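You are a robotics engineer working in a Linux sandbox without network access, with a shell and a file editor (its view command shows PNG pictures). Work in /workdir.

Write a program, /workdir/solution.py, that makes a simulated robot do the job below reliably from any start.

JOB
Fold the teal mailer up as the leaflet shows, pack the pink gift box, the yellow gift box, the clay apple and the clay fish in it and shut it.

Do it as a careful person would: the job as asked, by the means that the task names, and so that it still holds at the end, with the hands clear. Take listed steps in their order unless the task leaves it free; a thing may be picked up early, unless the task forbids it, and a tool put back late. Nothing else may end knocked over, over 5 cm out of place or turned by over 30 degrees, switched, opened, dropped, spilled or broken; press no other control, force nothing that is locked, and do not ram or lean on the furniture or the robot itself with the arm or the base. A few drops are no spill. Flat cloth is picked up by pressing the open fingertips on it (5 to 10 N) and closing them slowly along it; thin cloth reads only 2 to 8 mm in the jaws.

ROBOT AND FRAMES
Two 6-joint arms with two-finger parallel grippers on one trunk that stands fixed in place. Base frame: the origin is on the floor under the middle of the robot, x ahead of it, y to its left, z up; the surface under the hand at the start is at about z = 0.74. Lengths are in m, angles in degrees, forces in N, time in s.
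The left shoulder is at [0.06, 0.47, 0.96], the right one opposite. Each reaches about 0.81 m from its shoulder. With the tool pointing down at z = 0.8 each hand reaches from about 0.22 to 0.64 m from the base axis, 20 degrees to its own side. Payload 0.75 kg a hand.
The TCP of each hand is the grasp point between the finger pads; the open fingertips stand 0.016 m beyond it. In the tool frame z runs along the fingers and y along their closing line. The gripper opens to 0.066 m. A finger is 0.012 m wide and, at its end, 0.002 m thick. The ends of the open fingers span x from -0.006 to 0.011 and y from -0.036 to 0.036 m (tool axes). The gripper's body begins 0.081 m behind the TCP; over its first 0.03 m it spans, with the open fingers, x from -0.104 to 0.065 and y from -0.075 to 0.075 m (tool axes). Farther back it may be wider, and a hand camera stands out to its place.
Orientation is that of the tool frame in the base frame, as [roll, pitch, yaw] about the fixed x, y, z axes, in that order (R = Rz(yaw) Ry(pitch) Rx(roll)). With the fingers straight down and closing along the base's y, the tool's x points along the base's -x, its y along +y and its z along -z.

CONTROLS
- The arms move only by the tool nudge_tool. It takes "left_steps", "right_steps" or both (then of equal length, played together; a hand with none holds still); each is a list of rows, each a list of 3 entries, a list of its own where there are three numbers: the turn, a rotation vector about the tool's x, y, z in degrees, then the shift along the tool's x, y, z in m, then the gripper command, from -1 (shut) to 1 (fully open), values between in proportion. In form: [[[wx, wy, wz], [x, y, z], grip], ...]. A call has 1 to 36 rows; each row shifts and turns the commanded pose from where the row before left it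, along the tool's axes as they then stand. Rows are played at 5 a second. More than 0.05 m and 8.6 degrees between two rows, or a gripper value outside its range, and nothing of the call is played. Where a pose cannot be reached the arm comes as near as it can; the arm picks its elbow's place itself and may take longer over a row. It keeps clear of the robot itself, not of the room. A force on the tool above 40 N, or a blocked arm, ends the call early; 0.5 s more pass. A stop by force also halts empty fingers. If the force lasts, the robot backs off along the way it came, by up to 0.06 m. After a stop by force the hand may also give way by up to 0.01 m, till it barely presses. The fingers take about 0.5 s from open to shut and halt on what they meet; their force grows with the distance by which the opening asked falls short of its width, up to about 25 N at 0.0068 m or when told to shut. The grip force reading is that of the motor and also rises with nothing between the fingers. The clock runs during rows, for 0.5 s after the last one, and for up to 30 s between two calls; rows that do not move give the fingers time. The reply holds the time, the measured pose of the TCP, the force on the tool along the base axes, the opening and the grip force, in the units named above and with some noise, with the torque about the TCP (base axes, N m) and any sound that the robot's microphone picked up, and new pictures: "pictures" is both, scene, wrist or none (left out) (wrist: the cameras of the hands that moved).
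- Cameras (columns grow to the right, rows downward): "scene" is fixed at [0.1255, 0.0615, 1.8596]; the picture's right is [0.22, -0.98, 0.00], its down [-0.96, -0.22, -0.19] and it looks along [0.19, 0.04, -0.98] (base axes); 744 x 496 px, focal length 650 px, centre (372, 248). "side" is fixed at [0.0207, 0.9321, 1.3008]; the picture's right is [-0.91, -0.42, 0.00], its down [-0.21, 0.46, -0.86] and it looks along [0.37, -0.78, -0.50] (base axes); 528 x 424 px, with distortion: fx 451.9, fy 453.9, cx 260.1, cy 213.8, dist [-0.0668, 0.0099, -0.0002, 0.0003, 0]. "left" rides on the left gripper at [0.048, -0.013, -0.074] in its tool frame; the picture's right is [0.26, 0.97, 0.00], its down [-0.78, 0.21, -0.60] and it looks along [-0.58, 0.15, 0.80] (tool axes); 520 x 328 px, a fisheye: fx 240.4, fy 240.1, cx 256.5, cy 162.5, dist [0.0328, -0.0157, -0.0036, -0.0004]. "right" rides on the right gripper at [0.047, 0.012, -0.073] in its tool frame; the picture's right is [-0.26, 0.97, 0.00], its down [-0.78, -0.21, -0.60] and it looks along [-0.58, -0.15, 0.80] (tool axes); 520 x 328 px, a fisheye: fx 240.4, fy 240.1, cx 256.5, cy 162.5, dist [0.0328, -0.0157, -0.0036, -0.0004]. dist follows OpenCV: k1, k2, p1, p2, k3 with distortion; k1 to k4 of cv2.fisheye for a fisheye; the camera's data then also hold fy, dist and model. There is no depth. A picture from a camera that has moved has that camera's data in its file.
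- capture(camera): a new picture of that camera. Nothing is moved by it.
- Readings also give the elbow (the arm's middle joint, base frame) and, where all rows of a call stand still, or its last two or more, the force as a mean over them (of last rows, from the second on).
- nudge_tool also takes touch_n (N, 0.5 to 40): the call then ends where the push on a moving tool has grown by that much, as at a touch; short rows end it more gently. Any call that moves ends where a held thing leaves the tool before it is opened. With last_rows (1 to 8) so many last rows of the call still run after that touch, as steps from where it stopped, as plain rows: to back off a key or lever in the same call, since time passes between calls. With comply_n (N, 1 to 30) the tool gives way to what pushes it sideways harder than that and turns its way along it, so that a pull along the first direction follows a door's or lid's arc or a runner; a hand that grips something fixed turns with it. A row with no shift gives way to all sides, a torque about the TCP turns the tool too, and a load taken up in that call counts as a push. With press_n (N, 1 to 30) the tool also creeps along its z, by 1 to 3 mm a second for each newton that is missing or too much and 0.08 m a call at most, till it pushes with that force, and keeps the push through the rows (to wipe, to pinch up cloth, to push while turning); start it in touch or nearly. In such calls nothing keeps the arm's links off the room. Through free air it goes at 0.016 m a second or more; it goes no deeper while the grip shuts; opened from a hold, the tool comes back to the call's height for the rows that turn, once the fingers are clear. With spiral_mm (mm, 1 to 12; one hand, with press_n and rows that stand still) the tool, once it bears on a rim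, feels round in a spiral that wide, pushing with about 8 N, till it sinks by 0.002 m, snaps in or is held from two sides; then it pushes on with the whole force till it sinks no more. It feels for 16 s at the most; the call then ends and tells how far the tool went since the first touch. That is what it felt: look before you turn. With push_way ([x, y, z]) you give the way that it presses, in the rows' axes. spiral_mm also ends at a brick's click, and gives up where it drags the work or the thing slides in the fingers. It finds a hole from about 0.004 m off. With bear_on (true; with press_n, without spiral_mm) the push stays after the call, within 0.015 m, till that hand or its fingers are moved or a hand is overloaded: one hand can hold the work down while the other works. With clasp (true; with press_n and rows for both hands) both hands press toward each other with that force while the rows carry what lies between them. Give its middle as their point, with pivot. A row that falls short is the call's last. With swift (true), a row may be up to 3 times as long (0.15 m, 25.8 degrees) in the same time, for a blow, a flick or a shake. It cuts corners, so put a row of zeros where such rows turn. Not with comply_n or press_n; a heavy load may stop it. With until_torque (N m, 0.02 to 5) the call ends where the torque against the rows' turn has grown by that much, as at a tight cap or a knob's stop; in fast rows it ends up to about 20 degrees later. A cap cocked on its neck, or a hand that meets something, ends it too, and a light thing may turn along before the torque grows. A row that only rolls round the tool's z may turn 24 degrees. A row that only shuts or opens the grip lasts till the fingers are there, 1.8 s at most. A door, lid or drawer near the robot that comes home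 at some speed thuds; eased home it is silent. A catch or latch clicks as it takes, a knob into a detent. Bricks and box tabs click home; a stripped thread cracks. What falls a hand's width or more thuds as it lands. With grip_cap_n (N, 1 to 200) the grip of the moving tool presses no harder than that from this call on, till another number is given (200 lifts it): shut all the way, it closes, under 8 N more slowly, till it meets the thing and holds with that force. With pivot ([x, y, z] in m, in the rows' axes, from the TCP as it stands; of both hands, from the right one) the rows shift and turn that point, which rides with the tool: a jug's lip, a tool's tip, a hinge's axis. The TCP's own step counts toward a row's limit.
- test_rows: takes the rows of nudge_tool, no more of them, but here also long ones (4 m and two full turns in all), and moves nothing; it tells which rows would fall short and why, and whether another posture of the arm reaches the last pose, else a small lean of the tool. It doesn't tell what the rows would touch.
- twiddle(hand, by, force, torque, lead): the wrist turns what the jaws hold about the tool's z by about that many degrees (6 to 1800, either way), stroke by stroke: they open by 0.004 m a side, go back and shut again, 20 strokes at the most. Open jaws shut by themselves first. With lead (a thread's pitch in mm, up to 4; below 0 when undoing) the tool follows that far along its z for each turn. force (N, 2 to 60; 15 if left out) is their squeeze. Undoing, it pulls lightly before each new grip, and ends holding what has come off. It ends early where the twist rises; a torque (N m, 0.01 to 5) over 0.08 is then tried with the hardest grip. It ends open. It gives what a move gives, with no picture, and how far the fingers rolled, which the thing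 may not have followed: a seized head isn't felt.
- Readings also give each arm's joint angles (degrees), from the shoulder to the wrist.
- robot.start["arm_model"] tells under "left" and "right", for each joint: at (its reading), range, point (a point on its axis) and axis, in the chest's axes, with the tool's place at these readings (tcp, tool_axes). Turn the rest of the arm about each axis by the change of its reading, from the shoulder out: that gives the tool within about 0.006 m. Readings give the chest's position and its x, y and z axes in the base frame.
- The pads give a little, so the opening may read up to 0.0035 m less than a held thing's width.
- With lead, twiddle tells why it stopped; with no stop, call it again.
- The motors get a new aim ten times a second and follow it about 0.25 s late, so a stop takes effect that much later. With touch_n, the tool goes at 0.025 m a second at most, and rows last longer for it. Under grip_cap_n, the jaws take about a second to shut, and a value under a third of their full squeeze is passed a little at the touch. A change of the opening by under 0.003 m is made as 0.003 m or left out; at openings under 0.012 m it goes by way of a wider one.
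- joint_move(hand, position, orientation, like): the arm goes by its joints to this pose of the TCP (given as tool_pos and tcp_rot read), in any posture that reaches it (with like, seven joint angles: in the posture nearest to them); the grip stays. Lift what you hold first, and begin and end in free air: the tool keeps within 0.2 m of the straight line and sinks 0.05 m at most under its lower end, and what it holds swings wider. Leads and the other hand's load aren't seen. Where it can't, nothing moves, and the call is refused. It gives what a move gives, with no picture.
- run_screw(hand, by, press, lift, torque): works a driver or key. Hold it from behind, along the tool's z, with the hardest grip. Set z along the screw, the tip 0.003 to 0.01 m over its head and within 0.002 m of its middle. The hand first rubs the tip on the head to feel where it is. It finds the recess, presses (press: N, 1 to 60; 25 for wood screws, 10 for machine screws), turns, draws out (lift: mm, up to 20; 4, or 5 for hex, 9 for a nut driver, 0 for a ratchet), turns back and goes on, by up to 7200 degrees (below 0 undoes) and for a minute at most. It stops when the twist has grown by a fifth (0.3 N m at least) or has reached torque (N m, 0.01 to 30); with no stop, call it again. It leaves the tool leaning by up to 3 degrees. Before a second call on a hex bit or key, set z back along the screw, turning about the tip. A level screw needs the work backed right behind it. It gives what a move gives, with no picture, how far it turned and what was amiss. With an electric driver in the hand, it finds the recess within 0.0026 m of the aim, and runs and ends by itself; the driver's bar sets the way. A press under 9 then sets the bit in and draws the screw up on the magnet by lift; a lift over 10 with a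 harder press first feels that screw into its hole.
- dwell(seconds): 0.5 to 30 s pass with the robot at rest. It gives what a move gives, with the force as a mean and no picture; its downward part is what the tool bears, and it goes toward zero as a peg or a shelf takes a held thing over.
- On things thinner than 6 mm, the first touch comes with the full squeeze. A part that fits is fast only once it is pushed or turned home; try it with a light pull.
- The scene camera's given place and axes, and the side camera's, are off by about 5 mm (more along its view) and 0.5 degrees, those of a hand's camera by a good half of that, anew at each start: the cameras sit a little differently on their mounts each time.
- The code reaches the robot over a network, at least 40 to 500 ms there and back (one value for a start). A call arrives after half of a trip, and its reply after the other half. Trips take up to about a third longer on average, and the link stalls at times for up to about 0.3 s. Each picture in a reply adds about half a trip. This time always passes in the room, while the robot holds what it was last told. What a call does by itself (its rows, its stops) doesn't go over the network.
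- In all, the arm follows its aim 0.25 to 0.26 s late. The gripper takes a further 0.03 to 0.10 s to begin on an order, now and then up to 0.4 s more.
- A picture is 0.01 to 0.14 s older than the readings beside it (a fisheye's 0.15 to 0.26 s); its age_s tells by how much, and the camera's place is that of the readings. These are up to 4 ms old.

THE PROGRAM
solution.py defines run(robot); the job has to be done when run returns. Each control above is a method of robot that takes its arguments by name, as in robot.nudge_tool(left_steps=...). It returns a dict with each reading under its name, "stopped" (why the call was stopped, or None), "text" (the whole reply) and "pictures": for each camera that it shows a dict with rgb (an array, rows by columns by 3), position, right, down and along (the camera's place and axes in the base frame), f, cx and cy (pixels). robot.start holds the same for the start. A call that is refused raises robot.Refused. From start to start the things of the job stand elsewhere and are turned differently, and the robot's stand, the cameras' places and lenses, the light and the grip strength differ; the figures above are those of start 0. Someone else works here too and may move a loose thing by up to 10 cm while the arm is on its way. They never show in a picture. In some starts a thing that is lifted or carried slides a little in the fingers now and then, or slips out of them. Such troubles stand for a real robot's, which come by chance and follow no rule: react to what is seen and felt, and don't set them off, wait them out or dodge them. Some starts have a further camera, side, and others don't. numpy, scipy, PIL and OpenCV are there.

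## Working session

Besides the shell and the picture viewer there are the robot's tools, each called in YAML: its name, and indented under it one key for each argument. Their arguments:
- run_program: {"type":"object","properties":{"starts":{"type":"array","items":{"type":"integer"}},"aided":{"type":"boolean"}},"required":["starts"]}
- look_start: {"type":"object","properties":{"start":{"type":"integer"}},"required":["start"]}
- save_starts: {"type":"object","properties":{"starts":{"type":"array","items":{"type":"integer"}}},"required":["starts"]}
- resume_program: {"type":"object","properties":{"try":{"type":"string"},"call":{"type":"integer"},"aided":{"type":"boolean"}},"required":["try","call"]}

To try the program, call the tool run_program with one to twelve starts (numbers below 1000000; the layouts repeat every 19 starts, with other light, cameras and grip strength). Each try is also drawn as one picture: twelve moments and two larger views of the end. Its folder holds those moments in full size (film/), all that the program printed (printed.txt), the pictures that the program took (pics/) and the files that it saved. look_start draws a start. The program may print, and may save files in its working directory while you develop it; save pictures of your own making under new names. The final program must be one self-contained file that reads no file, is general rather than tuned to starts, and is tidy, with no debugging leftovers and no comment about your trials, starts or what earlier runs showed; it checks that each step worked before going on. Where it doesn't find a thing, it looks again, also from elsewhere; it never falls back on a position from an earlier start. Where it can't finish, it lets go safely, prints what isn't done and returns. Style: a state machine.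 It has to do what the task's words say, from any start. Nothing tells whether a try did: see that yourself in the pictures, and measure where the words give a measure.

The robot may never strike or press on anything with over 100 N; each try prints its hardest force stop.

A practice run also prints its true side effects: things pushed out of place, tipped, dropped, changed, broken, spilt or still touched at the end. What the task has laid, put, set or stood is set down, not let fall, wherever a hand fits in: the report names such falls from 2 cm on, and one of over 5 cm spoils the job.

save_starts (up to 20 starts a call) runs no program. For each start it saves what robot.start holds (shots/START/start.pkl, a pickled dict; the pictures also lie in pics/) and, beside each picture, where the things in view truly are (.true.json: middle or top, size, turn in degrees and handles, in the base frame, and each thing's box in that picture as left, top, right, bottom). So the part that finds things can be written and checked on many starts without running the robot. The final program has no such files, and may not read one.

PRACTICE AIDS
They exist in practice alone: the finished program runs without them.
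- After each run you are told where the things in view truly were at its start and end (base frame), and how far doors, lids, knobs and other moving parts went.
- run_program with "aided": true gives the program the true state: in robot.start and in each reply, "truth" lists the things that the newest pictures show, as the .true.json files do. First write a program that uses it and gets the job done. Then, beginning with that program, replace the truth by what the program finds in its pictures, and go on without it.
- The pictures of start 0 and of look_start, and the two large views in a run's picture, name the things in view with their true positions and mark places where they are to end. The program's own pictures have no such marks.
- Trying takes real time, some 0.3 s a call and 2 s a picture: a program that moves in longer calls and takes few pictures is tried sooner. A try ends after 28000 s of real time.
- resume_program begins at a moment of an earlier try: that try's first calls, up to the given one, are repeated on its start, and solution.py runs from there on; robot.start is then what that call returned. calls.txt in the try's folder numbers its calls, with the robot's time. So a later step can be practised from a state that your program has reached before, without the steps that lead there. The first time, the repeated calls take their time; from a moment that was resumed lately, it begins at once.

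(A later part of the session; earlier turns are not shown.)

run_program:
  starts: [100,101,102,103,104,105,106,107,108,109]

```text
start 100: the program ran to its end; ended at 1516 s after 581 calls; force stops 0; side effects: none; picture: runs/098_start100/film.png
truly, at the start (base frame, m): teal mailer middle [0.337, 0.062, 0.741], turned -95.0 degrees; pink gift box middle [0.441, -0.215, 0.749], turned 115.0 degrees; teal mailer inside top [0.341, 0.062, 0.743], turned -95.0 degrees; yellow gift box middle [0.326, -0.275, 0.749], turned -135.0 degrees; clay apple middle [0.236, 0.359, 0.749], turned 95.0 degrees; clay fish middle [0.346, 0.36, 0.75], turned -124.0 degrees; teal mailer right wall top middle [0.323, -0.093, 0.741], turned to 0.0 degrees (shut 90.0, open 0.0); teal mailer right outer wall middle [0.326, -0.06, 0.741], turned to -0.0 degrees (shut 90.0, open 0.0); teal mailer right inner wall middle [0.321, -0.125, 0.741], turned to 0.0 degrees (shut 90.0, open 0.0); teal mailer right back ear middle [0.414, -0.061, 0.741], turned to 0.0 degrees (shut 90.0, open 0.0); teal mailer right front ear middle [0.24, -0.046, 0.741], turned to -0.0 degrees (shut 90.0, open 0.0); teal mailer back wall middle [0.425, 0.055, 0.741], turned to -0.0 degrees (shut 90.0, open 0.0); teal mailer right lid wing middle [0.504, -0.056, 0.741], turned to 0.0 degrees (shut 90.0, open 0.0); teal mailer front wall middle [0.249, 0.07, 0.741], turned to 0.0 degrees (shut 90.0, open 0.0); teal mailer lid middle [0.511, 0.048, 0.741], turned to -0.0 degrees (shut 90.0, open 0.0); teal mailer left inner wall middle [0.353, 0.25, 0.741], turned to 0.0 degrees (shut 90.0, open 0.0)
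truly, at the end (base frame, m): teal mailer middle [0.414, -0.004, 0.741], turned -81.0 degrees; pink gift box middle [0.445, -0.034, 0.752], turned -172.0 degrees; teal mailer inside top [0.418, -0.003, 0.743], turned -81.0 degrees; yellow gift box middle [0.4, -0.035, 0.752], turned 6.0 degrees; clay apple middle [0.443, 0.039, 0.752], turned -50.0 degrees; clay fish middle [0.393, 0.035, 0.753], turned 95.0 degrees; teal mailer left wall top middle [0.399, 0.085, 0.801], turned to 88.1 degrees (shut 90.0, open 0.0); teal mailer right wall top middle [0.429, -0.093, 0.8], turned to 93.4 degrees (shut 90.0, open 0.0); teal mailer left outer wall middle [0.399, 0.088, 0.771], turned to 89.5 degrees (shut 90.0, open 0.0); teal mailer right front ear middle [0.396, -0.098, 0.77], turned to 89.5 degrees (shut 90.0, open 0.0); teal mailer left inner wall middle [0.4, 0.081, 0.772], turned to 91.2 degrees (shut 90.0, open 0.0); teal mailer left front ear middle [0.367, 0.08, 0.77], turned to 89.5 degrees (shut 90.0, open 0.0); teal mailer left back ear middle [0.431, 0.09, 0.769], turned to 89.5 degrees (shut 90.0, open 0.0); teal mailer right outer wall middle [0.429, -0.096, 0.771], turned to 89.6 degrees (shut 90.0, open 0.0); teal mailer left lid wing middle [0.402, 0.072, 0.777], turned to 103.2 degrees (shut 90.0, open 0.0); teal mailer right inner wall middle [0.428, -0.09, 0.771], turned to 86.5 degrees (shut 90.0, open 0.0)
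truly, parts that move: teal mailer right wall top turns from 90 (shut) to 0 (open) degrees: 0 at the start, 0 to 111.5 on the way, 93.4 at the end; teal mailer right outer wall turns from 90 (shut) to 0 (open) degrees: -0 at the start, -0 to 89.9 on the way, 89.6 at the end; teal mailer right inner wall turns from 90 (shut) to 0 (open) degrees: 0 at the start, 0 to 108.3 on the way, 86.5 at the end; teal mailer right back ear turns from 90 (shut) to 0 (open) degrees: 0 at the start, -1.2 to 148.4 on the way, 89.5 at the end; teal mailer right front ear turns from 90 (shut) to 0 (open) degrees: -0 at the start, -13.4 to 143.4 on the way, 89.5 at the end; teal mailer back wall turns from 90 (shut) to 0 (open) degrees: -0 at the start, -0.3 to 91.3 on the way, 90.8 at the end; teal mailer right lid wing turns from 90 (shut) to 0 (open) degrees: 0 at the start, -18.5 to 172 on the way, 102.9 at the end; teal mailer front wall turns from 90 (shut) to 0 (open) degrees: 0 at the start, 0 to 141.2 on the way, 89.4 at the end
The mailer is folded, packed and shut.

start 101: the program ran to its end; ended at 1644 s after 580 calls; force stops 0; side effects: none; picture: runs/098_start101/film.png
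truly, at the start (base frame, m): teal mailer middle [0.36, 0.019, 0.741], turned -139.0 degrees; pink gift box middle [0.325, -0.384, 0.749], turned 55.0 degrees; teal mailer inside top [0.362, 0.016, 0.743], turned -139.0 degrees; yellow gift box middle [0.267, -0.26, 0.749], turned 118.0 degrees; clay apple middle [0.24, 0.298, 0.749], turned 139.0 degrees; clay fish middle [0.27, 0.205, 0.75], turned -94.0 degrees; teal mailer right lid wing middle [0.397, -0.183, 0.741], turned to 0.0 degrees (shut 90.0, open 0.0); teal mailer right back ear middle [0.329, -0.123, 0.741], turned to 0.0 degrees (shut 90.0, open 0.0); teal mailer lid middle [0.475, -0.114, 0.741], turned to -0.0 degrees (shut 90.0, open 0.0); teal mailer front wall middle [0.302, 0.085, 0.741], turned to 0.0 degrees (shut 90.0, open 0.0); teal mailer left front ear middle [0.39, 0.161, 0.741], turned to -0.0 degrees (shut 90.0, open 0.0); teal mailer tuck flap middle [0.529, -0.177, 0.741], turned to -0.0 degrees (shut 90.0, open 0.0); teal mailer right wall top middle [0.242, -0.084, 0.741], turned to 0.0 degrees (shut 90.0, open 0.0); teal mailer back wall middle [0.418, -0.048, 0.741], turned to -0.0 degrees (shut 90.0, open 0.0); teal mailer right outer wall middle [0.267, -0.062, 0.741], turned to -0.0 degrees (shut 90.0, open 0.0); teal mailer right inner wall middle [0.218, -0.105, 0.741], turned to 0.0 degrees (shut 90.0, open 0.0)
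truly, at the end (base frame, m): teal mailer middle [0.408, 0.0, 0.741], turned -78.0 degrees; pink gift box middle [0.44, -0.026, 0.752], turned -169.0 degrees; teal mailer inside top [0.411, 0.001, 0.743], turned -78.0 degrees; yellow gift box middle [0.395, -0.034, 0.752], turned -171.0 degrees; clay apple middle [0.43, 0.041, 0.752], turned 20.0 degrees; clay fish middle [0.383, 0.034, 0.753], turned 96.0 degrees; teal mailer left wall top middle [0.389, 0.089, 0.801], turned to 87.7 degrees (shut 90.0, open 0.0); teal mailer right wall top middle [0.426, -0.088, 0.801], turned to 88.4 degrees (shut 90.0, open 0.0); teal mailer left outer wall middle [0.388, 0.092, 0.771], turned to 89.5 degrees (shut 90.0, open 0.0); teal mailer left inner wall middle [0.39, 0.085, 0.772], turned to 91.6 degrees (shut 90.0, open 0.0); teal mailer left back ear middle [0.421, 0.095, 0.769], turned to 89.5 degrees (shut 90.0, open 0.0); teal mailer left front ear middle [0.357, 0.082, 0.77], turned to 89.5 degrees (shut 90.0, open 0.0); teal mailer left lid wing middle [0.392, 0.076, 0.777], turned to 103.2 degrees (shut 90.0, open 0.0); teal mailer right front ear middle [0.394, -0.095, 0.77], turned to 89.5 degrees (shut 90.0, open 0.0); teal mailer right outer wall middle [0.427, -0.091, 0.771], turned to 89.5 degrees (shut 90.0, open 0.0); teal mailer right inner wall middle [0.425, -0.084, 0.772], turned to 90.9 degrees (shut 90.0, open 0.0)
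truly, parts that move: teal mailer right lid wing turns from 90 (shut) to 0 (open) degrees: 0 at the start, -14.7 to 172 on the way, 103.1 at the end; teal mailer right back ear turns from 90 (shut) to 0 (open) degrees: 0 at the start, -1.2 to 146 on the way, 89.5 at the end; teal mailer lid turns from 90 (shut) to 0 (open) degrees: -0 at the start, -22.2 to 91.4 on the way, 91.4 at the end; teal mailer front wall turns from 90 (shut) to 0 (open) degrees: 0 at the start, 0 to 140.7 on the way, 89.5 at the end; teal mailer left front ear turns from 90 (shut) to 0 (open) degrees: -0 at the start, -12.3 to 142.4 on the way, 89.5 at the end; teal mailer tuck flap turns from 90 (shut) to 0 (open) degrees: -0 at the start, -0 to 115.7 on the way, 88.2 at the end; teal mailer right wall top turns from 90 (shut) to 0 (open) degrees: 0 at the start, 0 to 111.3 on the way, 88.4 at the end; teal mailer back wall turns from 90 (shut) to 0 (open) degrees: -0 at the start, -0.3 to 91.3 on the way, 90.9 at the end
The mailer is folded, packed and shut.

start 102: the program ran to its end; ended at 1477 s after 584 calls; force stops 0; side effects: none; picture: runs/098_start102/film.png
truly, at the start (base frame, m): teal mailer middle [0.31, -0.048, 0.741], turned -111.0 degrees; pink gift box middle [0.247, -0.35, 0.749], turned -124.0 degrees; teal mailer inside top [0.314, -0.049, 0.743], turned -111.0 degrees; yellow gift box middle [0.395, -0.297, 0.749], turned -45.0 degrees; clay apple middle [0.239, 0.18, 0.749], turned 50.0 degrees; clay fish middle [0.266, 0.28, 0.75], turned -119.0 degrees; teal mailer left outer wall middle [0.355, 0.067, 0.741], turned to -0.0 degrees (shut 90.0, open 0.0); teal mailer left wall top middle [0.367, 0.097, 0.741], turned to 0.0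 degrees (shut 90.0, open 0.0); teal mailer left inner wall middle [0.379, 0.127, 0.741], turned to 0.0 degrees (shut 90.0, open 0.0); teal mailer left front ear middle [0.271, 0.092, 0.741], turned to -0.0 degrees (shut 90.0, open 0.0); teal mailer right back ear middle [0.349, -0.188, 0.741], turned to 0.0 degrees (shut 90.0, open 0.0); teal mailer left back ear middle [0.434, 0.028, 0.741], turned to 0.0 degrees (shut 90.0, open 0.0); teal mailer right lid wing middle [0.437, -0.209, 0.741], turned to 0.0 degrees (shut 90.0, open 0.0); teal mailer right wall top middle [0.253, -0.193, 0.741], turned to 0.0 degrees (shut 90.0, open 0.0); teal mailer right outer wall middle [0.265, -0.162, 0.741], turned to -0.0 degrees (shut 90.0, open 0.0); teal mailer right inner wall middle [0.242, -0.223, 0.741], turned to 0.0 degrees (shut 90.0, open 0.0)
truly, at the end (base frame, m): teal mailer middle [0.405, -0.004, 0.741], turned -80.0 degrees; pink gift box middle [0.438, -0.03, 0.752], turned 10.0 degrees; teal mailer inside top [0.409, -0.003, 0.743], turned -80.0 degrees; yellow gift box middle [0.391, -0.032, 0.752], turned 9.0 degrees; clay apple middle [0.434, 0.036, 0.752], turned -105.0 degrees; clay fish middle [0.38, 0.03, 0.753], turned 95.0 degrees; teal mailer left wall top middle [0.39, 0.085, 0.801], turned to 84.7 degrees (shut 90.0, open 0.0); teal mailer right wall top middle [0.421, -0.092, 0.801], turned to 89.7 degrees (shut 90.0, open 0.0); teal mailer left outer wall middle [0.39, 0.089, 0.771], turned to 89.5 degrees (shut 90.0, open 0.0); teal mailer left inner wall middle [0.391, 0.082, 0.772], turned to 94.5 degrees (shut 90.0, open 0.0); teal mailer left back ear middle [0.422, 0.091, 0.769], turned to 89.5 degrees (shut 90.0, open 0.0); teal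 mailer left front ear middle [0.357, 0.08, 0.77], turned to 89.5 degrees (shut 90.0, open 0.0); teal mailer left lid wing middle [0.393, 0.072, 0.777], turned to 103.2 degrees (shut 90.0, open 0.0); teal mailer right outer wall middle [0.421, -0.096, 0.771], turned to 89.5 degrees (shut 90.0, open 0.0); teal mailer right inner wall middle [0.42, -0.089, 0.772], turned to 89.6 degrees (shut 90.0, open 0.0); teal mailer right lid wing middle [0.419, -0.08, 0.777], turned to 102.9 degrees (shut 90.0, open 0.0)
truly, parts that move: teal mailer left outer wall turns from 90 (shut) to 0 (open) degrees: -0 at the start, -0 to 90.4 on the way, 89.5 at the end; teal mailer left wall top turns from 90 (shut) to 0 (open) degrees: 0 at the start, 0 to 100.2 on the way, 84.7 at the end; teal mailer left inner wall turns from 90 (shut) to 0 (open) degrees: 0 at the start, 0 to 109.9 on the way, 94.5 at the end; teal mailer left front ear turns from 90 (shut) to 0 (open) degrees: -0 at the start, -13.1 to 142.5 on the way, 89.5 at the end; teal mailer right back ear turns from 90 (shut) to 0 (open) degrees: 0 at the start, -1.1 to 151.1 on the way, 89.5 at the end; teal mailer left back ear turns from 90 (shut) to 0 (open) degrees: 0 at the start, -4.3 to 156.2 on the way, 89.5 at the end; teal mailer right lid wing turns from 90 (shut) to 0 (open) degrees: 0 at the start, -16.6 to 172 on the way, 102.9 at the end; teal mailer right wall top turns from 90 (shut) to 0 (open) degrees: 0 at the start, 0 to 113.3 on the way, 89.7 at the end
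The mailer is folded, packed and shut.

start 103: the program ran to its end; ended at 1455 s after 594 calls; force stops 0; side effects: none; picture: runs/098_start103/film.png
truly, at the start (base frame, m): teal mailer middle [0.415, -0.021, 0.741], turned -23.0 degrees; pink gift box middle [0.422, -0.298, 0.749], turned 158.0 degrees; teal mailer inside top [0.416, -0.017, 0.743], turned -23.0 degrees; yellow gift box middle [0.63, -0.199, 0.749], turned 81.0 degrees; clay apple middle [0.31, 0.287, 0.749], turned -110.0 degrees; clay fish middle [0.316, 0.164, 0.75], turned -129.0 degrees; teal mailer front wall middle [0.38, -0.102, 0.741], turned to 0.0 degrees (shut 90.0, open 0.0); teal mailer left front ear middle [0.274, -0.056, 0.741], turned to -0.0 degrees (shut 90.0, open 0.0); teal mailer right front ear middle [0.488, -0.147, 0.741], turned to -0.0 degrees (shut 90.0, open 0.0); teal mailer left outer wall middle [0.302, 0.027, 0.741], turned to -0.0 degrees (shut 90.0, open 0.0); teal mailer left inner wall middle [0.242, 0.052, 0.741], turned to -0.0 degrees (shut 90.0, open 0.0); teal mailer left wall top middle [0.271, 0.04, 0.741], turned to -0.0 degrees (shut 90.0, open 0.0); teal mailer left back ear middle [0.342, 0.104, 0.741], turned to 0.0 degrees (shut 90.0, open 0.0); teal mailer left lid wing middle [0.388, 0.182, 0.741], turned to 0.0 degrees (shut 90.0, open 0.0); teal mailer right outer wall middle [0.528, -0.069, 0.741], turned to -0.0 degrees (shut 90.0, open 0.0); teal mailer back wall middle [0.449, 0.061, 0.741], turned to -0.0 degrees (shut 90.0, open 0.0)
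truly, at the end (base frame, m): teal mailer middle [0.416, -0.003, 0.741], turned -81.0 degrees; pink gift box middle [0.45, -0.031, 0.752], turned -170.0 degrees; teal mailer inside top [0.419, -0.002, 0.743], turned -81.0 degrees; yellow gift box middle [0.404, -0.034, 0.752], turned -173.0 degrees; clay apple middle [0.444, 0.037, 0.752], turned 134.0 degrees; clay fish middle [0.395, 0.033, 0.753], turned 96.0 degrees; teal mailer left wall top middle [0.401, 0.086, 0.801], turned to 86.9 degrees (shut 90.0, open 0.0); teal mailer right wall top middle [0.43, -0.092, 0.801], turned to 88.7 degrees (shut 90.0, open 0.0); teal mailer left outer wall middle [0.4, 0.089, 0.771], turned to 89.5 degrees (shut 90.0, open 0.0); teal mailer right front ear middle [0.398, -0.097, 0.77], turned to 89.5 degrees (shut 90.0, open 0.0); teal mailer left front ear middle [0.368, 0.08, 0.77], turned to 89.5 degrees (shut 90.0, open 0.0); teal mailer left inner wall middle [0.401, 0.082, 0.772], turned to 92.4 degrees (shut 90.0, open 0.0); teal mailer left back ear middle [0.433, 0.091, 0.769], turned to 89.5 degrees (shut 90.0, open 0.0); teal mailer left lid wing middle [0.403, 0.073, 0.777], turned to 103.2 degrees (shut 90.0, open 0.0); teal mailer right outer wall middle [0.431, -0.095, 0.771], turned to 89.5 degrees (shut 90.0, open 0.0); teal mailer right inner wall middle [0.43, -0.088, 0.772], turned to 90.6 degrees (shut 90.0, open 0.0)
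truly, parts that move: teal mailer front wall turns from 90 (shut) to 0 (open) degrees: 0 at the start, 0 to 142.3 on the way, 89.5 at the end; teal mailer left front ear turns from 90 (shut) to 0 (open) degrees: -0 at the start, -17 to 144 on the way, 89.5 at the end; teal mailer right front ear turns from 90 (shut) to 0 (open) degrees: -0 at the start, -17 to 144.9 on the way, 89.5 at the end; teal mailer left outer wall turns from 90 (shut) to 0 (open) degrees: -0 at the start, -0.1 to 90 on the way, 89.5 at the end; teal mailer left inner wall turns from 90 (shut) to 0 (open) degrees: -0 at the start, -0 to 109.4 on the way, 92.4 at the end; teal mailer left wall top turns from 90 (shut) to 0 (open) degrees: -0 at the start, -0 to 100.9 on the way, 86.9 at the end; teal mailer left back ear turns from 90 (shut) to 0 (open) degrees: 0 at the start, -5 to 149.6 on the way, 89.5 at the end; teal mailer left lid wing turns from 90 (shut) to 0 (open) degrees: 0 at the start, -6.5 to 172 on the way, 103.2 at the end
The mailer is folded, packed and shut.

start 104: the program ran to its end; ended at 1658 s after 591 calls; force stops 0; side effects: none; picture: runs/098_start104/film.png
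truly, at the start (base frame, m): teal mailer middle [0.38, -0.007, 0.741], turned 170.0 degrees; pink gift box middle [0.381, -0.416, 0.749], turned -94.0 degrees; teal mailer inside top [0.38, -0.011, 0.743], turned 170.0 degrees; yellow gift box middle [0.562, -0.183, 0.749], turned -11.0 degrees; clay apple middle [0.405, 0.289, 0.749], turned -147.0 degrees; clay fish middle [0.532, 0.198, 0.75], turned -173.0 degrees; teal mailer front wall middle [0.395, 0.079, 0.741], turned to 0.0 degrees (shut 90.0, open 0.0); teal mailer right front ear middle [0.281, 0.098, 0.741], turned to -0.0 degrees (shut 90.0, open 0.0); teal mailer left front ear middle [0.51, 0.059, 0.741], turned to -0.0 degrees (shut 90.0, open 0.0); teal mailer lid middle [0.35, -0.18, 0.741], turned to -0.0 degrees (shut 90.0, open 0.0); teal mailer back wall middle [0.365, -0.095, 0.741], turned to -0.0 degrees (shut 90.0, open 0.0); teal mailer right lid wing middle [0.248, -0.164, 0.741], turned to 0.0 degrees (shut 90.0, open 0.0); teal mailer right back ear middle [0.251, -0.074, 0.741], turned to 0.0 degrees (shut 90.0, open 0.0); teal mailer right outer wall middle [0.259, 0.013, 0.741], turned to -0.0 degrees (shut 90.0, open 0.0); teal mailer tuck flap middle [0.336, -0.262, 0.741], turned to -0.0 degrees (shut 90.0, open 0.0); teal mailer right wall top middle [0.227, 0.019, 0.741], turned to -0.0 degrees (shut 90.0, open 0.0)
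truly, at the end (base frame, m): teal mailer middle [0.41, -0.008, 0.741], turned -79.0 degrees; pink gift box middle [0.444, -0.035, 0.752], turned 10.0 degrees; teal mailer inside top [0.414, -0.008, 0.743], turned -79.0 degrees; yellow gift box middle [0.397, -0.04, 0.752], turned 9.0 degrees; clay apple middle [0.432, 0.033, 0.752], turned 97.0 degrees; clay fish middle [0.384, 0.027, 0.753], turned 98.0 degrees; teal mailer left wall top middle [0.393, 0.08, 0.801], turned to 86.7 degrees (shut 90.0, open 0.0); teal mailer right wall top middle [0.427, -0.097, 0.801], turned to 86.9 degrees (shut 90.0, open 0.0); teal mailer left outer wall middle [0.392, 0.084, 0.771], turned to 89.5 degrees (shut 90.0, open 0.0); teal mailer right front ear middle [0.394, -0.103, 0.77], turned to 89.5 degrees (shut 90.0, open 0.0); teal mailer left inner wall middle [0.394, 0.076, 0.772], turned to 92.6 degrees (shut 90.0, open 0.0); teal mailer left back ear middle [0.425, 0.086, 0.769], turned to 89.5 degrees (shut 90.0, open 0.0); teal mailer left front ear middle [0.36, 0.074, 0.77], turned to 89.5 degrees (shut 90.0, open 0.0); teal mailer left lid wing middle [0.396, 0.067, 0.777], turned to 103.2 degrees (shut 90.0, open 0.0); teal mailer right outer wall middle [0.428, -0.1, 0.771], turned to 89.5 degrees (shut 90.0, open 0.0); teal mailer right inner wall middle [0.426, -0.093, 0.772], turned to 92.4 degrees (shut 90.0, open 0.0)
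truly, parts that move: teal mailer front wall turns from 90 (shut) to 0 (open) degrees: 0 at the start, 0 to 141.7 on the way, 89.3 at the end; teal mailer right front ear turns from 90 (shut) to 0 (open) degrees: -0 at the start, -14.5 to 142.3 on the way, 89.5 at the end; teal mailer left front ear turns from 90 (shut) to 0 (open) degrees: -0 at the start, -14.5 to 145.2 on the way, 89.5 at the end; teal mailer lid turns from 90 (shut) to 0 (open) degrees: -0 at the start, -22.3 to 91.2 on the way, 91.2 at the end; teal mailer back wall turns from 90 (shut) to 0 (open) degrees: -0 at the start, -0.4 to 91.3 on the way, 91.1 at the end; teal mailer right lid wing turns from 90 (shut) to 0 (open) degrees: 0 at the start, -17.1 to 172 on the way, 103 at the end; teal mailer right back ear turns from 90 (shut) to 0 (open) degrees: 0 at the start, -1.2 to 157.8 on the way, 89.5 at the end; teal mailer right outer wall turns from 90 (shut) to 0 (open) degrees: -0 at the start, -0 to 90 on the way, 89.5 at the end
The mailer is folded, packed and shut.

start 105: the program ran to its end; ended at 1417 s after 567 calls; force stops 0; side effects: none; picture: runs/098_start105/film.png
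truly, at the start (base frame, m): teal mailer middle [0.314, -0.118, 0.741], turned -111.0 degrees; pink gift box middle [0.31, -0.484, 0.749], turned -121.0 degrees; teal mailer inside top [0.318, -0.119, 0.743], turned -111.0 degrees; yellow gift box middle [0.462, -0.36, 0.749], turned -48.0 degrees; clay apple middle [0.441, 0.187, 0.749], turned 59.0 degrees; clay fish middle [0.343, 0.286, 0.75], turned 96.0 degrees; teal mailer right lid wing middle [0.441, -0.278, 0.741], turned to 0.0 degrees (shut 90.0, open 0.0); teal mailer right back ear middle [0.353, -0.258, 0.741], turned to 0.0 degrees (shut 90.0, open 0.0); teal mailer lid middle [0.477, -0.181, 0.741], turned to -0.0 degrees (shut 90.0, open 0.0); teal mailer tuck flap middle [0.555, -0.212, 0.741], turned to -0.0 degrees (shut 90.0, open 0.0); teal mailer back wall middle [0.397, -0.15, 0.741], turned to -0.0 degrees (shut 90.0, open 0.0); teal mailer left front ear middle [0.275, 0.022, 0.741], turned to -0.0 degrees (shut 90.0, open 0.0); teal mailer right outer wall middle [0.269, -0.232, 0.741], turned to -0.0 degrees (shut 90.0, open 0.0); teal mailer right wall top middle [0.257, -0.263, 0.741], turned to 0.0 degrees (shut 90.0, open 0.0); teal mailer left outer wall middle [0.359, -0.003, 0.741], turned to -0.0 degrees (shut 90.0, open 0.0); teal mailer left wall top middle [0.371, 0.028, 0.741], turned to 0.0 degrees (shut 90.0, open 0.0)
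truly, at the end (base frame, m): teal mailer middle [0.393, -0.005, 0.741], turned -78.0 degrees; pink gift box middle [0.433, -0.035, 0.752], turned 14.0 degrees; teal mailer inside top [0.396, -0.004, 0.743], turned -78.0 degrees; yellow gift box middle [0.382, -0.038, 0.752], turned -168.0 degrees; clay apple middle [0.42, 0.034, 0.752], turned -42.0 degrees; clay fish middle [0.367, 0.027, 0.753], turned -80.0 degrees; teal mailer left wall top middle [0.373, 0.083, 0.801], turned to 87.4 degrees (shut 90.0, open 0.0); teal mailer right wall top middle [0.412, -0.093, 0.8], turned to 91.7 degrees (shut 90.0, open 0.0); teal mailer left outer wall middle [0.373, 0.087, 0.771], turned to 89.5 degrees (shut 90.0, open 0.0); teal mailer left back ear middle [0.405, 0.09, 0.769], turned to 89.5 degrees (shut 90.0, open 0.0); teal mailer left inner wall middle [0.374, 0.08, 0.772], turned to 91.9 degrees (shut 90.0, open 0.0); teal mailer left lid wing middle [0.377, 0.07, 0.777], turned to 103.2 degrees (shut 90.0, open 0.0); teal mailer left front ear middle [0.341, 0.076, 0.77], turned to 89.5 degrees (shut 90.0, open 0.0); teal mailer right outer wall middle [0.412, -0.096, 0.771], turned to 89.5 degrees (shut 90.0, open 0.0); teal mailer right inner wall middle [0.411, -0.089, 0.771], turned to 87.6 degrees (shut 90.0, open 0.0); teal mailer right lid wing middle [0.409, -0.08, 0.777], turned to 102.9 degrees (shut 90.0, open 0.0)
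truly, parts that move: teal mailer right lid wing turns from 90 (shut) to 0 (open) degrees: 0 at the start, -19.8 to 172 on the way, 102.9 at the end; teal mailer right back ear turns from 90 (shut) to 0 (open) degrees: 0 at the start, -1.2 to 152.9 on the way, 89.5 at the end; teal mailer lid turns from 90 (shut) to 0 (open) degrees: -0 at the start, -24.7 to 91.5 on the way, 91.5 at the end; teal mailer tuck flap turns from 90 (shut) to 0 (open) degrees: -0 at the start, -0 to 115.7 on the way, 88 at the end; teal mailer back wall turns from 90 (shut) to 0 (open) degrees: -0 at the start, -0.3 to 91.3 on the way, 90.8 at the end; teal mailer left front ear turns from 90 (shut) to 0 (open) degrees: -0 at the start, -19.7 to 144.1 on the way, 89.5 at the end; teal mailer right outer wall turns from 90 (shut) to 0 (open) degrees: -0 at the start, -0 to 89.9 on the way, 89.5 at the end; teal mailer right wall top turns from 90 (shut) to 0 (open) degrees: 0 at the start, 0 to 111.1 on the way, 91.7 at the end
The mailer is folded, packed and shut.

start 106: the program ran to its end; ended at 1543 s after 614 calls; force stops 0; side effects: none; picture: runs/098_start106/film.png
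truly, at the start (base frame, m): teal mailer middle [0.336, 0.018, 0.741], turned -90.0 degrees; pink gift box middle [0.486, -0.183, 0.749], turned -158.0 degrees; teal mailer inside top [0.34, 0.018, 0.743], turned -90.0 degrees; yellow gift box middle [0.285, -0.314, 0.749], turned -114.0 degrees; clay apple middle [0.384, 0.279, 0.749], turned 60.0 degrees; clay fish middle [0.42, 0.376, 0.75], turned 0.0 degrees; teal mailer left back ear middle [0.423, 0.135, 0.741], turned to 0.0 degrees (shut 90.0, open 0.0); teal mailer left wall top middle [0.335, 0.174, 0.741], turned to 0.0 degrees (shut 90.0, open 0.0); teal mailer left outer wall middle [0.335, 0.141, 0.741], turned to -0.0 degrees (shut 90.0, open 0.0); teal mailer left inner wall middle [0.335, 0.206, 0.741], turned to 0.0 degrees (shut 90.0, open 0.0); teal mailer left lid wing middle [0.512, 0.123, 0.741], turned to 0.0 degrees (shut 90.0, open 0.0); teal mailer left front ear middle [0.248, 0.134, 0.741], turned to -0.0 degrees (shut 90.0, open 0.0); teal mailer back wall middle [0.425, 0.018, 0.741], turned to -0.0 degrees (shut 90.0, open 0.0); teal mailer right outer wall middle [0.337, -0.105, 0.741], turned to -0.0 degrees (shut 90.0, open 0.0); teal mailer right wall top middle [0.337, -0.138, 0.741], turned to 0.0 degrees (shut 90.0, open 0.0); teal mailer right inner wall middle [0.337, -0.17, 0.741], turned to 0.0 degrees (shut 90.0, open 0.0)
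truly, at the end (base frame, m): teal mailer middle [0.407, -0.001, 0.741], turned -80.0 degrees; pink gift box middle [0.436, -0.026, 0.752], turned -173.0 degrees; teal mailer inside top [0.41, -0.001, 0.743], turned -80.0 degrees; yellow gift box middle [0.391, -0.03, 0.752], turned 6.0 degrees; clay apple middle [0.43, 0.04, 0.752], turned -82.0 degrees; clay fish middle [0.386, 0.034, 0.753], turned -83.0 degrees; teal mailer left wall top middle [0.392, 0.088, 0.801], turned to 85.9 degrees (shut 90.0, open 0.0); teal mailer right wall top middle [0.421, -0.09, 0.8], turned to 92.6 degrees (shut 90.0, open 0.0); teal mailer left outer wall middle [0.391, 0.091, 0.771], turned to 89.5 degrees (shut 90.0, open 0.0); teal mailer right front ear middle [0.389, -0.096, 0.77], turned to 89.5 degrees (shut 90.0, open 0.0); teal mailer left inner wall middle [0.392, 0.084, 0.772], turned to 93.4 degrees (shut 90.0, open 0.0); teal mailer left front ear middle [0.359, 0.082, 0.77], turned to 89.5 degrees (shut 90.0, open 0.0); teal mailer left back ear middle [0.424, 0.093, 0.769], turned to 89.5 degrees (shut 90.0, open 0.0); teal mailer right outer wall middle [0.422, -0.094, 0.771], turned to 89.5 degrees (shut 90.0, open 0.0); teal mailer left lid wing middle [0.394, 0.075, 0.777], turned to 103.2 degrees (shut 90.0, open 0.0); teal mailer right inner wall middle [0.421, -0.087, 0.771], turned to 86.7 degrees (shut 90.0, open 0.0)
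truly, parts that move: teal mailer left back ear turns from 90 (shut) to 0 (open) degrees: 0 at the start, -6.8 to 151.5 on the way, 89.5 at the end; teal mailer left wall top turns from 90 (shut) to 0 (open) degrees: 0 at the start, 0 to 100.7 on the way, 85.9 at the end; teal mailer left outer wall turns from 90 (shut) to 0 (open) degrees: -0 at the start, -0 to 90.4 on the way, 89.5 at the end; teal mailer left inner wall turns from 90 (shut) to 0 (open) degrees: 0 at the start, 0 to 109.4 on the way, 93.4 at the end; teal mailer left lid wing turns from 90 (shut) to 0 (open) degrees: 0 at the start, -4.3 to 172 on the way, 103.2 at the end; teal mailer left front ear turns from 90 (shut) to 0 (open) degrees: -0 at the start, -18.7 to 142.9 on the way, 89.5 at the end; teal mailer back wall turns from 90 (shut) to 0 (open) degrees: -0 at the start, -0.3 to 91.3 on the way, 91 at the end; teal mailer right outer wall turns from 90 (shut) to 0 (open) degrees: -0 at the start, -0 to 90 on the way, 89.5 at the end
park was interrupted: the clay apple is not in the fingers
The mailer is folded, packed and shut.

start 107: the program ran to its end; ended at 1414 s after 563 calls; force stops 0; side effects: none; picture: runs/098_start107/film.png
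truly, at the start (base frame, m): teal mailer middle [0.372, 0.114, 0.741], turned -65.0 degrees; pink gift box middle [0.324, -0.205, 0.749], turned 35.0 degrees; teal mailer inside top [0.376, 0.116, 0.743], turned -65.0 degrees; yellow gift box middle [0.521, -0.113, 0.749], turned -40.0 degrees; clay apple middle [0.339, 0.405, 0.749], turned 70.0 degrees; clay fish middle [0.538, 0.431, 0.75], turned 118.0 degrees; teal mailer right front ear middle [0.343, -0.028, 0.741], turned to -0.0 degrees (shut 90.0, open 0.0); teal mailer right wall top middle [0.439, -0.027, 0.741], turned to 0.0 degrees (shut 90.0, open 0.0); teal mailer right outer wall middle [0.425, 0.003, 0.741], turned to -0.0 degrees (shut 90.0, open 0.0); teal mailer right inner wall middle [0.453, -0.056, 0.741], turned to 0.0 degrees (shut 90.0, open 0.0); teal mailer front wall middle [0.293, 0.076, 0.741], turned to 0.0 degrees (shut 90.0, open 0.0); teal mailer left back ear middle [0.401, 0.256, 0.741], turned to 0.0 degrees (shut 90.0, open 0.0); teal mailer left inner wall middle [0.292, 0.284, 0.741], turned to 0.0 degrees (shut 90.0, open 0.0); teal mailer left wall top middle [0.306, 0.255, 0.741], turned to 0.0 degrees (shut 90.0, open 0.0); teal mailer left lid wing middle [0.487, 0.284, 0.741], turned to 0.0 degrees (shut 90.0, open 0.0); teal mailer left outer wall middle [0.32, 0.225, 0.741], turned to -0.0 degrees (shut 90.0, open 0.0)
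truly, at the end (base frame, m): teal mailer middle [0.409, -0.006, 0.741], turned -79.0 degrees; pink gift box middle [0.442, -0.034, 0.752], turned -170.0 degrees; teal mailer inside top [0.413, -0.005, 0.743], turned -79.0 degrees; yellow gift box middle [0.397, -0.037, 0.752], turned 9.0 degrees; clay apple middle [0.433, 0.035, 0.752], turned -79.0 degrees; clay fish middle [0.383, 0.029, 0.753], turned 97.0 degrees; teal mailer left wall top middle [0.392, 0.083, 0.801], turned to 87.0 degrees (shut 90.0, open 0.0); teal mailer right wall top middle [0.426, -0.095, 0.8], turned to 91.1 degrees (shut 90.0, open 0.0); teal mailer left outer wall middle [0.391, 0.086, 0.771], turned to 89.5 degrees (shut 90.0, open 0.0); teal mailer right front ear middle [0.393, -0.101, 0.77], turned to 89.5 degrees (shut 90.0, open 0.0); teal mailer left inner wall middle [0.393, 0.079, 0.772], turned to 92.2 degrees (shut 90.0, open 0.0); teal mailer left front ear middle [0.359, 0.076, 0.77], turned to 89.5 degrees (shut 90.0, open 0.0); teal mailer left back ear middle [0.424, 0.089, 0.769], turned to 89.5 degrees (shut 90.0, open 0.0); teal mailer left lid wing middle [0.395, 0.07, 0.777], turned to 103.2 degrees (shut 90.0, open 0.0); teal mailer right outer wall middle [0.427, -0.098, 0.771], turned to 89.6 degrees (shut 90.0, open 0.0); teal mailer right inner wall middle [0.425, -0.091, 0.771], turned to 88.8 degrees (shut 90.0, open 0.0)
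truly, parts that move: teal mailer right front ear turns from 90 (shut) to 0 (open) degrees: -0 at the start, -11.6 to 142.5 on the way, 89.5 at the end; teal mailer right wall top turns from 90 (shut) to 0 (open) degrees: 0 at the start, 0 to 112.1 on the way, 91.1 at the end; teal mailer right outer wall turns from 90 (shut) to 0 (open) degrees: -0 at the start, -0 to 90 on the way, 89.6 at the end; teal mailer right inner wall turns from 90 (shut) to 0 (open) degrees: 0 at the start, 0 to 109.5 on the way, 88.8 at the end; teal mailer front wall turns from 90 (shut) to 0 (open) degrees: 0 at the start, 0 to 140.3 on the way, 89.4 at the end; teal mailer left back ear turns from 90 (shut) to 0 (open) degrees: 0 at the start, -5.2 to 153.6 on the way, 89.5 at the end; teal mailer left inner wall turns from 90 (shut) to 0 (open) degrees: 0 at the start, 0 to 110.1 on the way, 92.2 at the end; teal mailer left wall top turns from 90 (shut) to 0 (open) degrees: 0 at the start, 0 to 92.6 on the way, 87 at the end
The mailer is folded, packed and shut.

start 108: the program ran to its end; ended at 1620 s after 570 calls; force stops 0; side effects: none; picture: runs/098_start108/film.png
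truly, at the start (base frame, m): teal mailer middle [0.339, -0.133, 0.741], turned -66.0 degrees; pink gift box middle [0.314, -0.388, 0.749], turned 128.0 degrees; teal mailer inside top [0.343, -0.131, 0.743], turned -66.0 degrees; yellow gift box middle [0.644, -0.231, 0.749], turned -106.0 degrees; clay apple middle [0.549, 0.137, 0.749], turned 109.0 degrees; clay fish middle [0.344, 0.101, 0.75], turned 175.0 degrees; teal mailer left back ear middle [0.371, 0.009, 0.741], turned to 0.0 degrees (shut 90.0, open 0.0); teal mailer left inner wall middle [0.262, 0.039, 0.741], turned to 0.0 degrees (shut 90.0, open 0.0); teal mailer left wall top middle [0.276, 0.009, 0.741], turned to 0.0 degrees (shut 90.0, open 0.0); teal mailer left outer wall middle [0.289, -0.021, 0.741], turned to -0.0 degrees (shut 90.0, open 0.0); teal mailer left lid wing middle [0.458, 0.034, 0.741], turned to 0.0 degrees (shut 90.0, open 0.0); teal mailer right inner wall middle [0.416, -0.305, 0.741], turned to 0.0 degrees (shut 90.0, open 0.0); teal mailer back wall middle [0.42, -0.097, 0.741], turned to -0.0 degrees (shut 90.0, open 0.0); teal mailer right wall top middle [0.403, -0.275, 0.741], turned to 0.0 degrees (shut 90.0, open 0.0); teal mailer left front ear middle [0.212, -0.063, 0.741], turned to -0.0 degrees (shut 90.0, open 0.0); teal mailer lid middle [0.499, -0.061, 0.741], turned to -0.0 degrees (shut 90.0, open 0.0)
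truly, at the end (base frame, m): teal mailer middle [0.396, -0.004, 0.741], turned -80.0 degrees; pink gift box middle [0.427, -0.033, 0.752], turned 7.0 degrees; teal mailer inside top [0.4, -0.004, 0.743], turned -80.0 degrees; yellow gift box middle [0.384, -0.039, 0.752], turned 6.0 degrees; clay apple middle [0.42, 0.036, 0.752], turned -163.0 degrees; clay fish middle [0.373, 0.032, 0.753], turned 97.0 degrees; teal mailer left wall top middle [0.381, 0.085, 0.801], turned to 88.0 degrees (shut 90.0, open 0.0); teal mailer right wall top middle [0.411, -0.093, 0.801], turned to 86.8 degrees (shut 90.0, open 0.0); teal mailer left outer wall middle [0.38, 0.088, 0.771], turned to 89.5 degrees (shut 90.0, open 0.0); teal mailer left inner wall middle [0.381, 0.081, 0.772], turned to 91.3 degrees (shut 90.0, open 0.0); teal mailer left back ear middle [0.413, 0.09, 0.769], turned to 89.5 degrees (shut 90.0, open 0.0); teal mailer left front ear middle [0.348, 0.079, 0.77], turned to 89.5 degrees (shut 90.0, open 0.0); teal mailer right front ear middle [0.378, -0.099, 0.77], turned to 89.5 degrees (shut 90.0, open 0.0); teal mailer left lid wing middle [0.383, 0.072, 0.777], turned to 103.2 degrees (shut 90.0, open 0.0); teal mailer right outer wall middle [0.412, -0.096, 0.771], turned to 89.5 degrees (shut 90.0, open 0.0); teal mailer right inner wall middle [0.41, -0.089, 0.772], turned to 92.5 degrees (shut 90.0, open 0.0)
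truly, parts that move: teal mailer left back ear turns from 90 (shut) to 0 (open) degrees: 0 at the start, -5.3 to 150.5 on the way, 89.5 at the end; teal mailer left inner wall turns from 90 (shut) to 0 (open) degrees: 0 at the start, 0 to 109.9 on the way, 91.3 at the end; teal mailer left wall top turns from 90 (shut) to 0 (open) degrees: 0 at the start, 0 to 94.9 on the way, 88 at the end; teal mailer left outer wall turns from 90 (shut) to 0 (open) degrees: -0 at the start, -0 to 90.4 on the way, 89.5 at the end; teal mailer left lid wing turns from 90 (shut) to 0 (open) degrees: 0 at the start, -5.8 to 172 on the way, 103.2 at the end; teal mailer right inner wall turns from 90 (shut) to 0 (open) degrees: 0 at the start, 0 to 107.8 on the way, 92.5 at the end; teal mailer back wall turns from 90 (shut) to 0 (open) degrees: -0 at the start, -0.3 to 91.3 on the way, 91 at the end; teal mailer right wall top turns from 90 (shut) to 0 (open) degrees: 0 at the start, 0 to 112 on the way, 86.8 at the end
The mailer is folded, packed and shut.

start 109: the program ran to its end; ended at 1461 s after 553 calls; force stops 0; side effects: none; picture: runs/098_start109/film.png
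truly, at the start (base frame, m): teal mailer middle [0.339, 0.064, 0.741], turned -83.0 degrees; pink gift box middle [0.525, -0.198, 0.749], turned 72.0 degrees; teal mailer inside top [0.343, 0.064, 0.743], turned -83.0 degrees; yellow gift box middle [0.371, -0.386, 0.749], turned -4.0 degrees; clay apple middle [0.307, 0.327, 0.749], turned -77.0 degrees; clay fish middle [0.536, 0.374, 0.75], turned 1.0 degrees; teal mailer right inner wall middle [0.361, -0.123, 0.741], turned to 0.0 degrees (shut 90.0, open 0.0); teal mailer right wall top middle [0.357, -0.091, 0.741], turned to 0.0 degrees (shut 90.0, open 0.0); teal mailer right outer wall middle [0.353, -0.058, 0.741], turned to -0.0 degrees (shut 90.0, open 0.0); teal mailer right front ear middle [0.266, -0.061, 0.741], turned to -0.0 degrees (shut 90.0, open 0.0); teal mailer right back ear middle [0.439, -0.042, 0.741], turned to 0.0 degrees (shut 90.0, open 0.0); teal mailer left outer wall middle [0.325, 0.186, 0.741], turned to -0.0 degrees (shut 90.0, open 0.0); teal mailer left wall top middle [0.321, 0.219, 0.741], turned to 0.0 degrees (shut 90.0, open 0.0); teal mailer left front ear middle [0.239, 0.169, 0.741], turned to -0.0 degrees (shut 90.0, open 0.0); teal mailer front wall middle [0.251, 0.054, 0.741], turned to 0.0 degrees (shut 90.0, open 0.0); teal mailer left inner wall middle [0.318, 0.251, 0.741], turned to 0.0 degrees (shut 90.0, open 0.0)
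truly, at the end (base frame, m): teal mailer middle [0.414, -0.006, 0.741], turned -78.0 degrees; pink gift box middle [0.451, -0.033, 0.752], turned 14.0 degrees; teal mailer inside top [0.418, -0.005, 0.743], turned -78.0 degrees; yellow gift box middle [0.404, -0.036, 0.752], turned -167.0 degrees; clay apple middle [0.436, 0.036, 0.752], turned 149.0 degrees; clay fish middle [0.39, 0.028, 0.753], turned -80.0 degrees; teal mailer left wall top middle [0.395, 0.083, 0.801], turned to 88.8 degrees (shut 90.0, open 0.0); teal mailer right wall top middle [0.432, -0.094, 0.801], turned to 89.0 degrees (shut 90.0, open 0.0); teal mailer left outer wall middle [0.395, 0.086, 0.771], turned to 89.5 degrees (shut 90.0, open 0.0); teal mailer right front ear middle [0.4, -0.101, 0.77], turned to 89.5 degrees (shut 90.0, open 0.0); teal mailer left inner wall middle [0.396, 0.079, 0.772], turned to 90.5 degrees (shut 90.0, open 0.0); teal mailer left back ear middle [0.427, 0.089, 0.769], turned to 89.5 degrees (shut 90.0, open 0.0); teal mailer left front ear middle [0.363, 0.076, 0.77], turned to 89.5 degrees (shut 90.0, open 0.0); teal mailer left lid wing middle [0.399, 0.07, 0.777], turned to 103.2 degrees (shut 90.0, open 0.0); teal mailer right outer wall middle [0.433, -0.097, 0.771], turned to 89.5 degrees (shut 90.0, open 0.0); teal mailer right inner wall middle [0.432, -0.09, 0.772], turned to 90.3 degrees (shut 90.0, open 0.0)
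truly, parts that move: teal mailer right inner wall turns from 90 (shut) to 0 (open) degrees: 0 at the start, 0 to 106.9 on the way, 90.3 at the end; teal mailer right wall top turns from 90 (shut) to 0 (open) degrees: 0 at the start, 0 to 111.7 on the way, 89 at the end; teal mailer right outer wall turns from 90 (shut) to 0 (open) degrees: -0 at the start, -0 to 89.9 on the way, 89.5 at the end; teal mailer right front ear turns from 90 (shut) to 0 (open) degrees: -0 at the start, -12.9 to 145.3 on the way, 89.5 at the end; teal mailer right back ear turns from 90 (shut) to 0 (open) degrees: 0 at the start, -1.2 to 150 on the way, 89.5 at the end; teal mailer left outer wall turns from 90 (shut) to 0 (open) degrees: -0 at the start, -0.1 to 90.4 on the way, 89.5 at the end; teal mailer left wall top turns from 90 (shut) to 0 (open) degrees: 0 at the start, 0 to 101.9 on the way, 88.8 at the end; teal mailer left front ear turns from 90 (shut) to 0 (open) degrees: -0 at the start, -12.9 to 145.4 on the way, 89.5 at the end
park was interrupted: the clay apple is not where it was
The mailer is folded, packed and shut.
```

```bash
cd /workdir; md5sum solution.py solution_098.py; ls runs/098_start100 runs/098_start100/film; for s in $(seq 100 109); do echo "== $s"; cat runs/098_start$s/printed.txt; done; python3 -c "
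from PIL import Image
print(Image.open('runs/098_start100/film.png').size)"
```

```text
cec103715119f5f9a0105af1a12a1956  solution.py
cec103715119f5f9a0105af1a12a1956  solution_098.py
runs/098_start100:
calls.txt
film
film.png
pics
printed.txt
solution.py

runs/098_start100/film:
00_0s.png
01_59s.png
02_111s.png
03_229s.png
04_337s.png
05_505s.png
06_620s.png
07_819s.png
08_955s.png
09_1250s.png
10_1431s.png
11_1516s.png
== 100
The mailer is folded, packed and shut.
== 101
The mailer is folded, packed and shut.
== 102
The mailer is folded, packed and shut.
== 103
The mailer is folded, packed and shut.
== 104
The mailer is folded, packed and shut.
== 105
The mailer is folded, packed and shut.
== 106
park was interrupted: the clay apple is not in the fingers
The mailer is folded, packed and shut.
== 107
The mailer is folded, packed and shut.
== 108
The mailer is folded, packed and shut.
== 109
park was interrupted: the clay apple is not where it was
The mailer is folded, packed and shut.
(1280, 1000)
```

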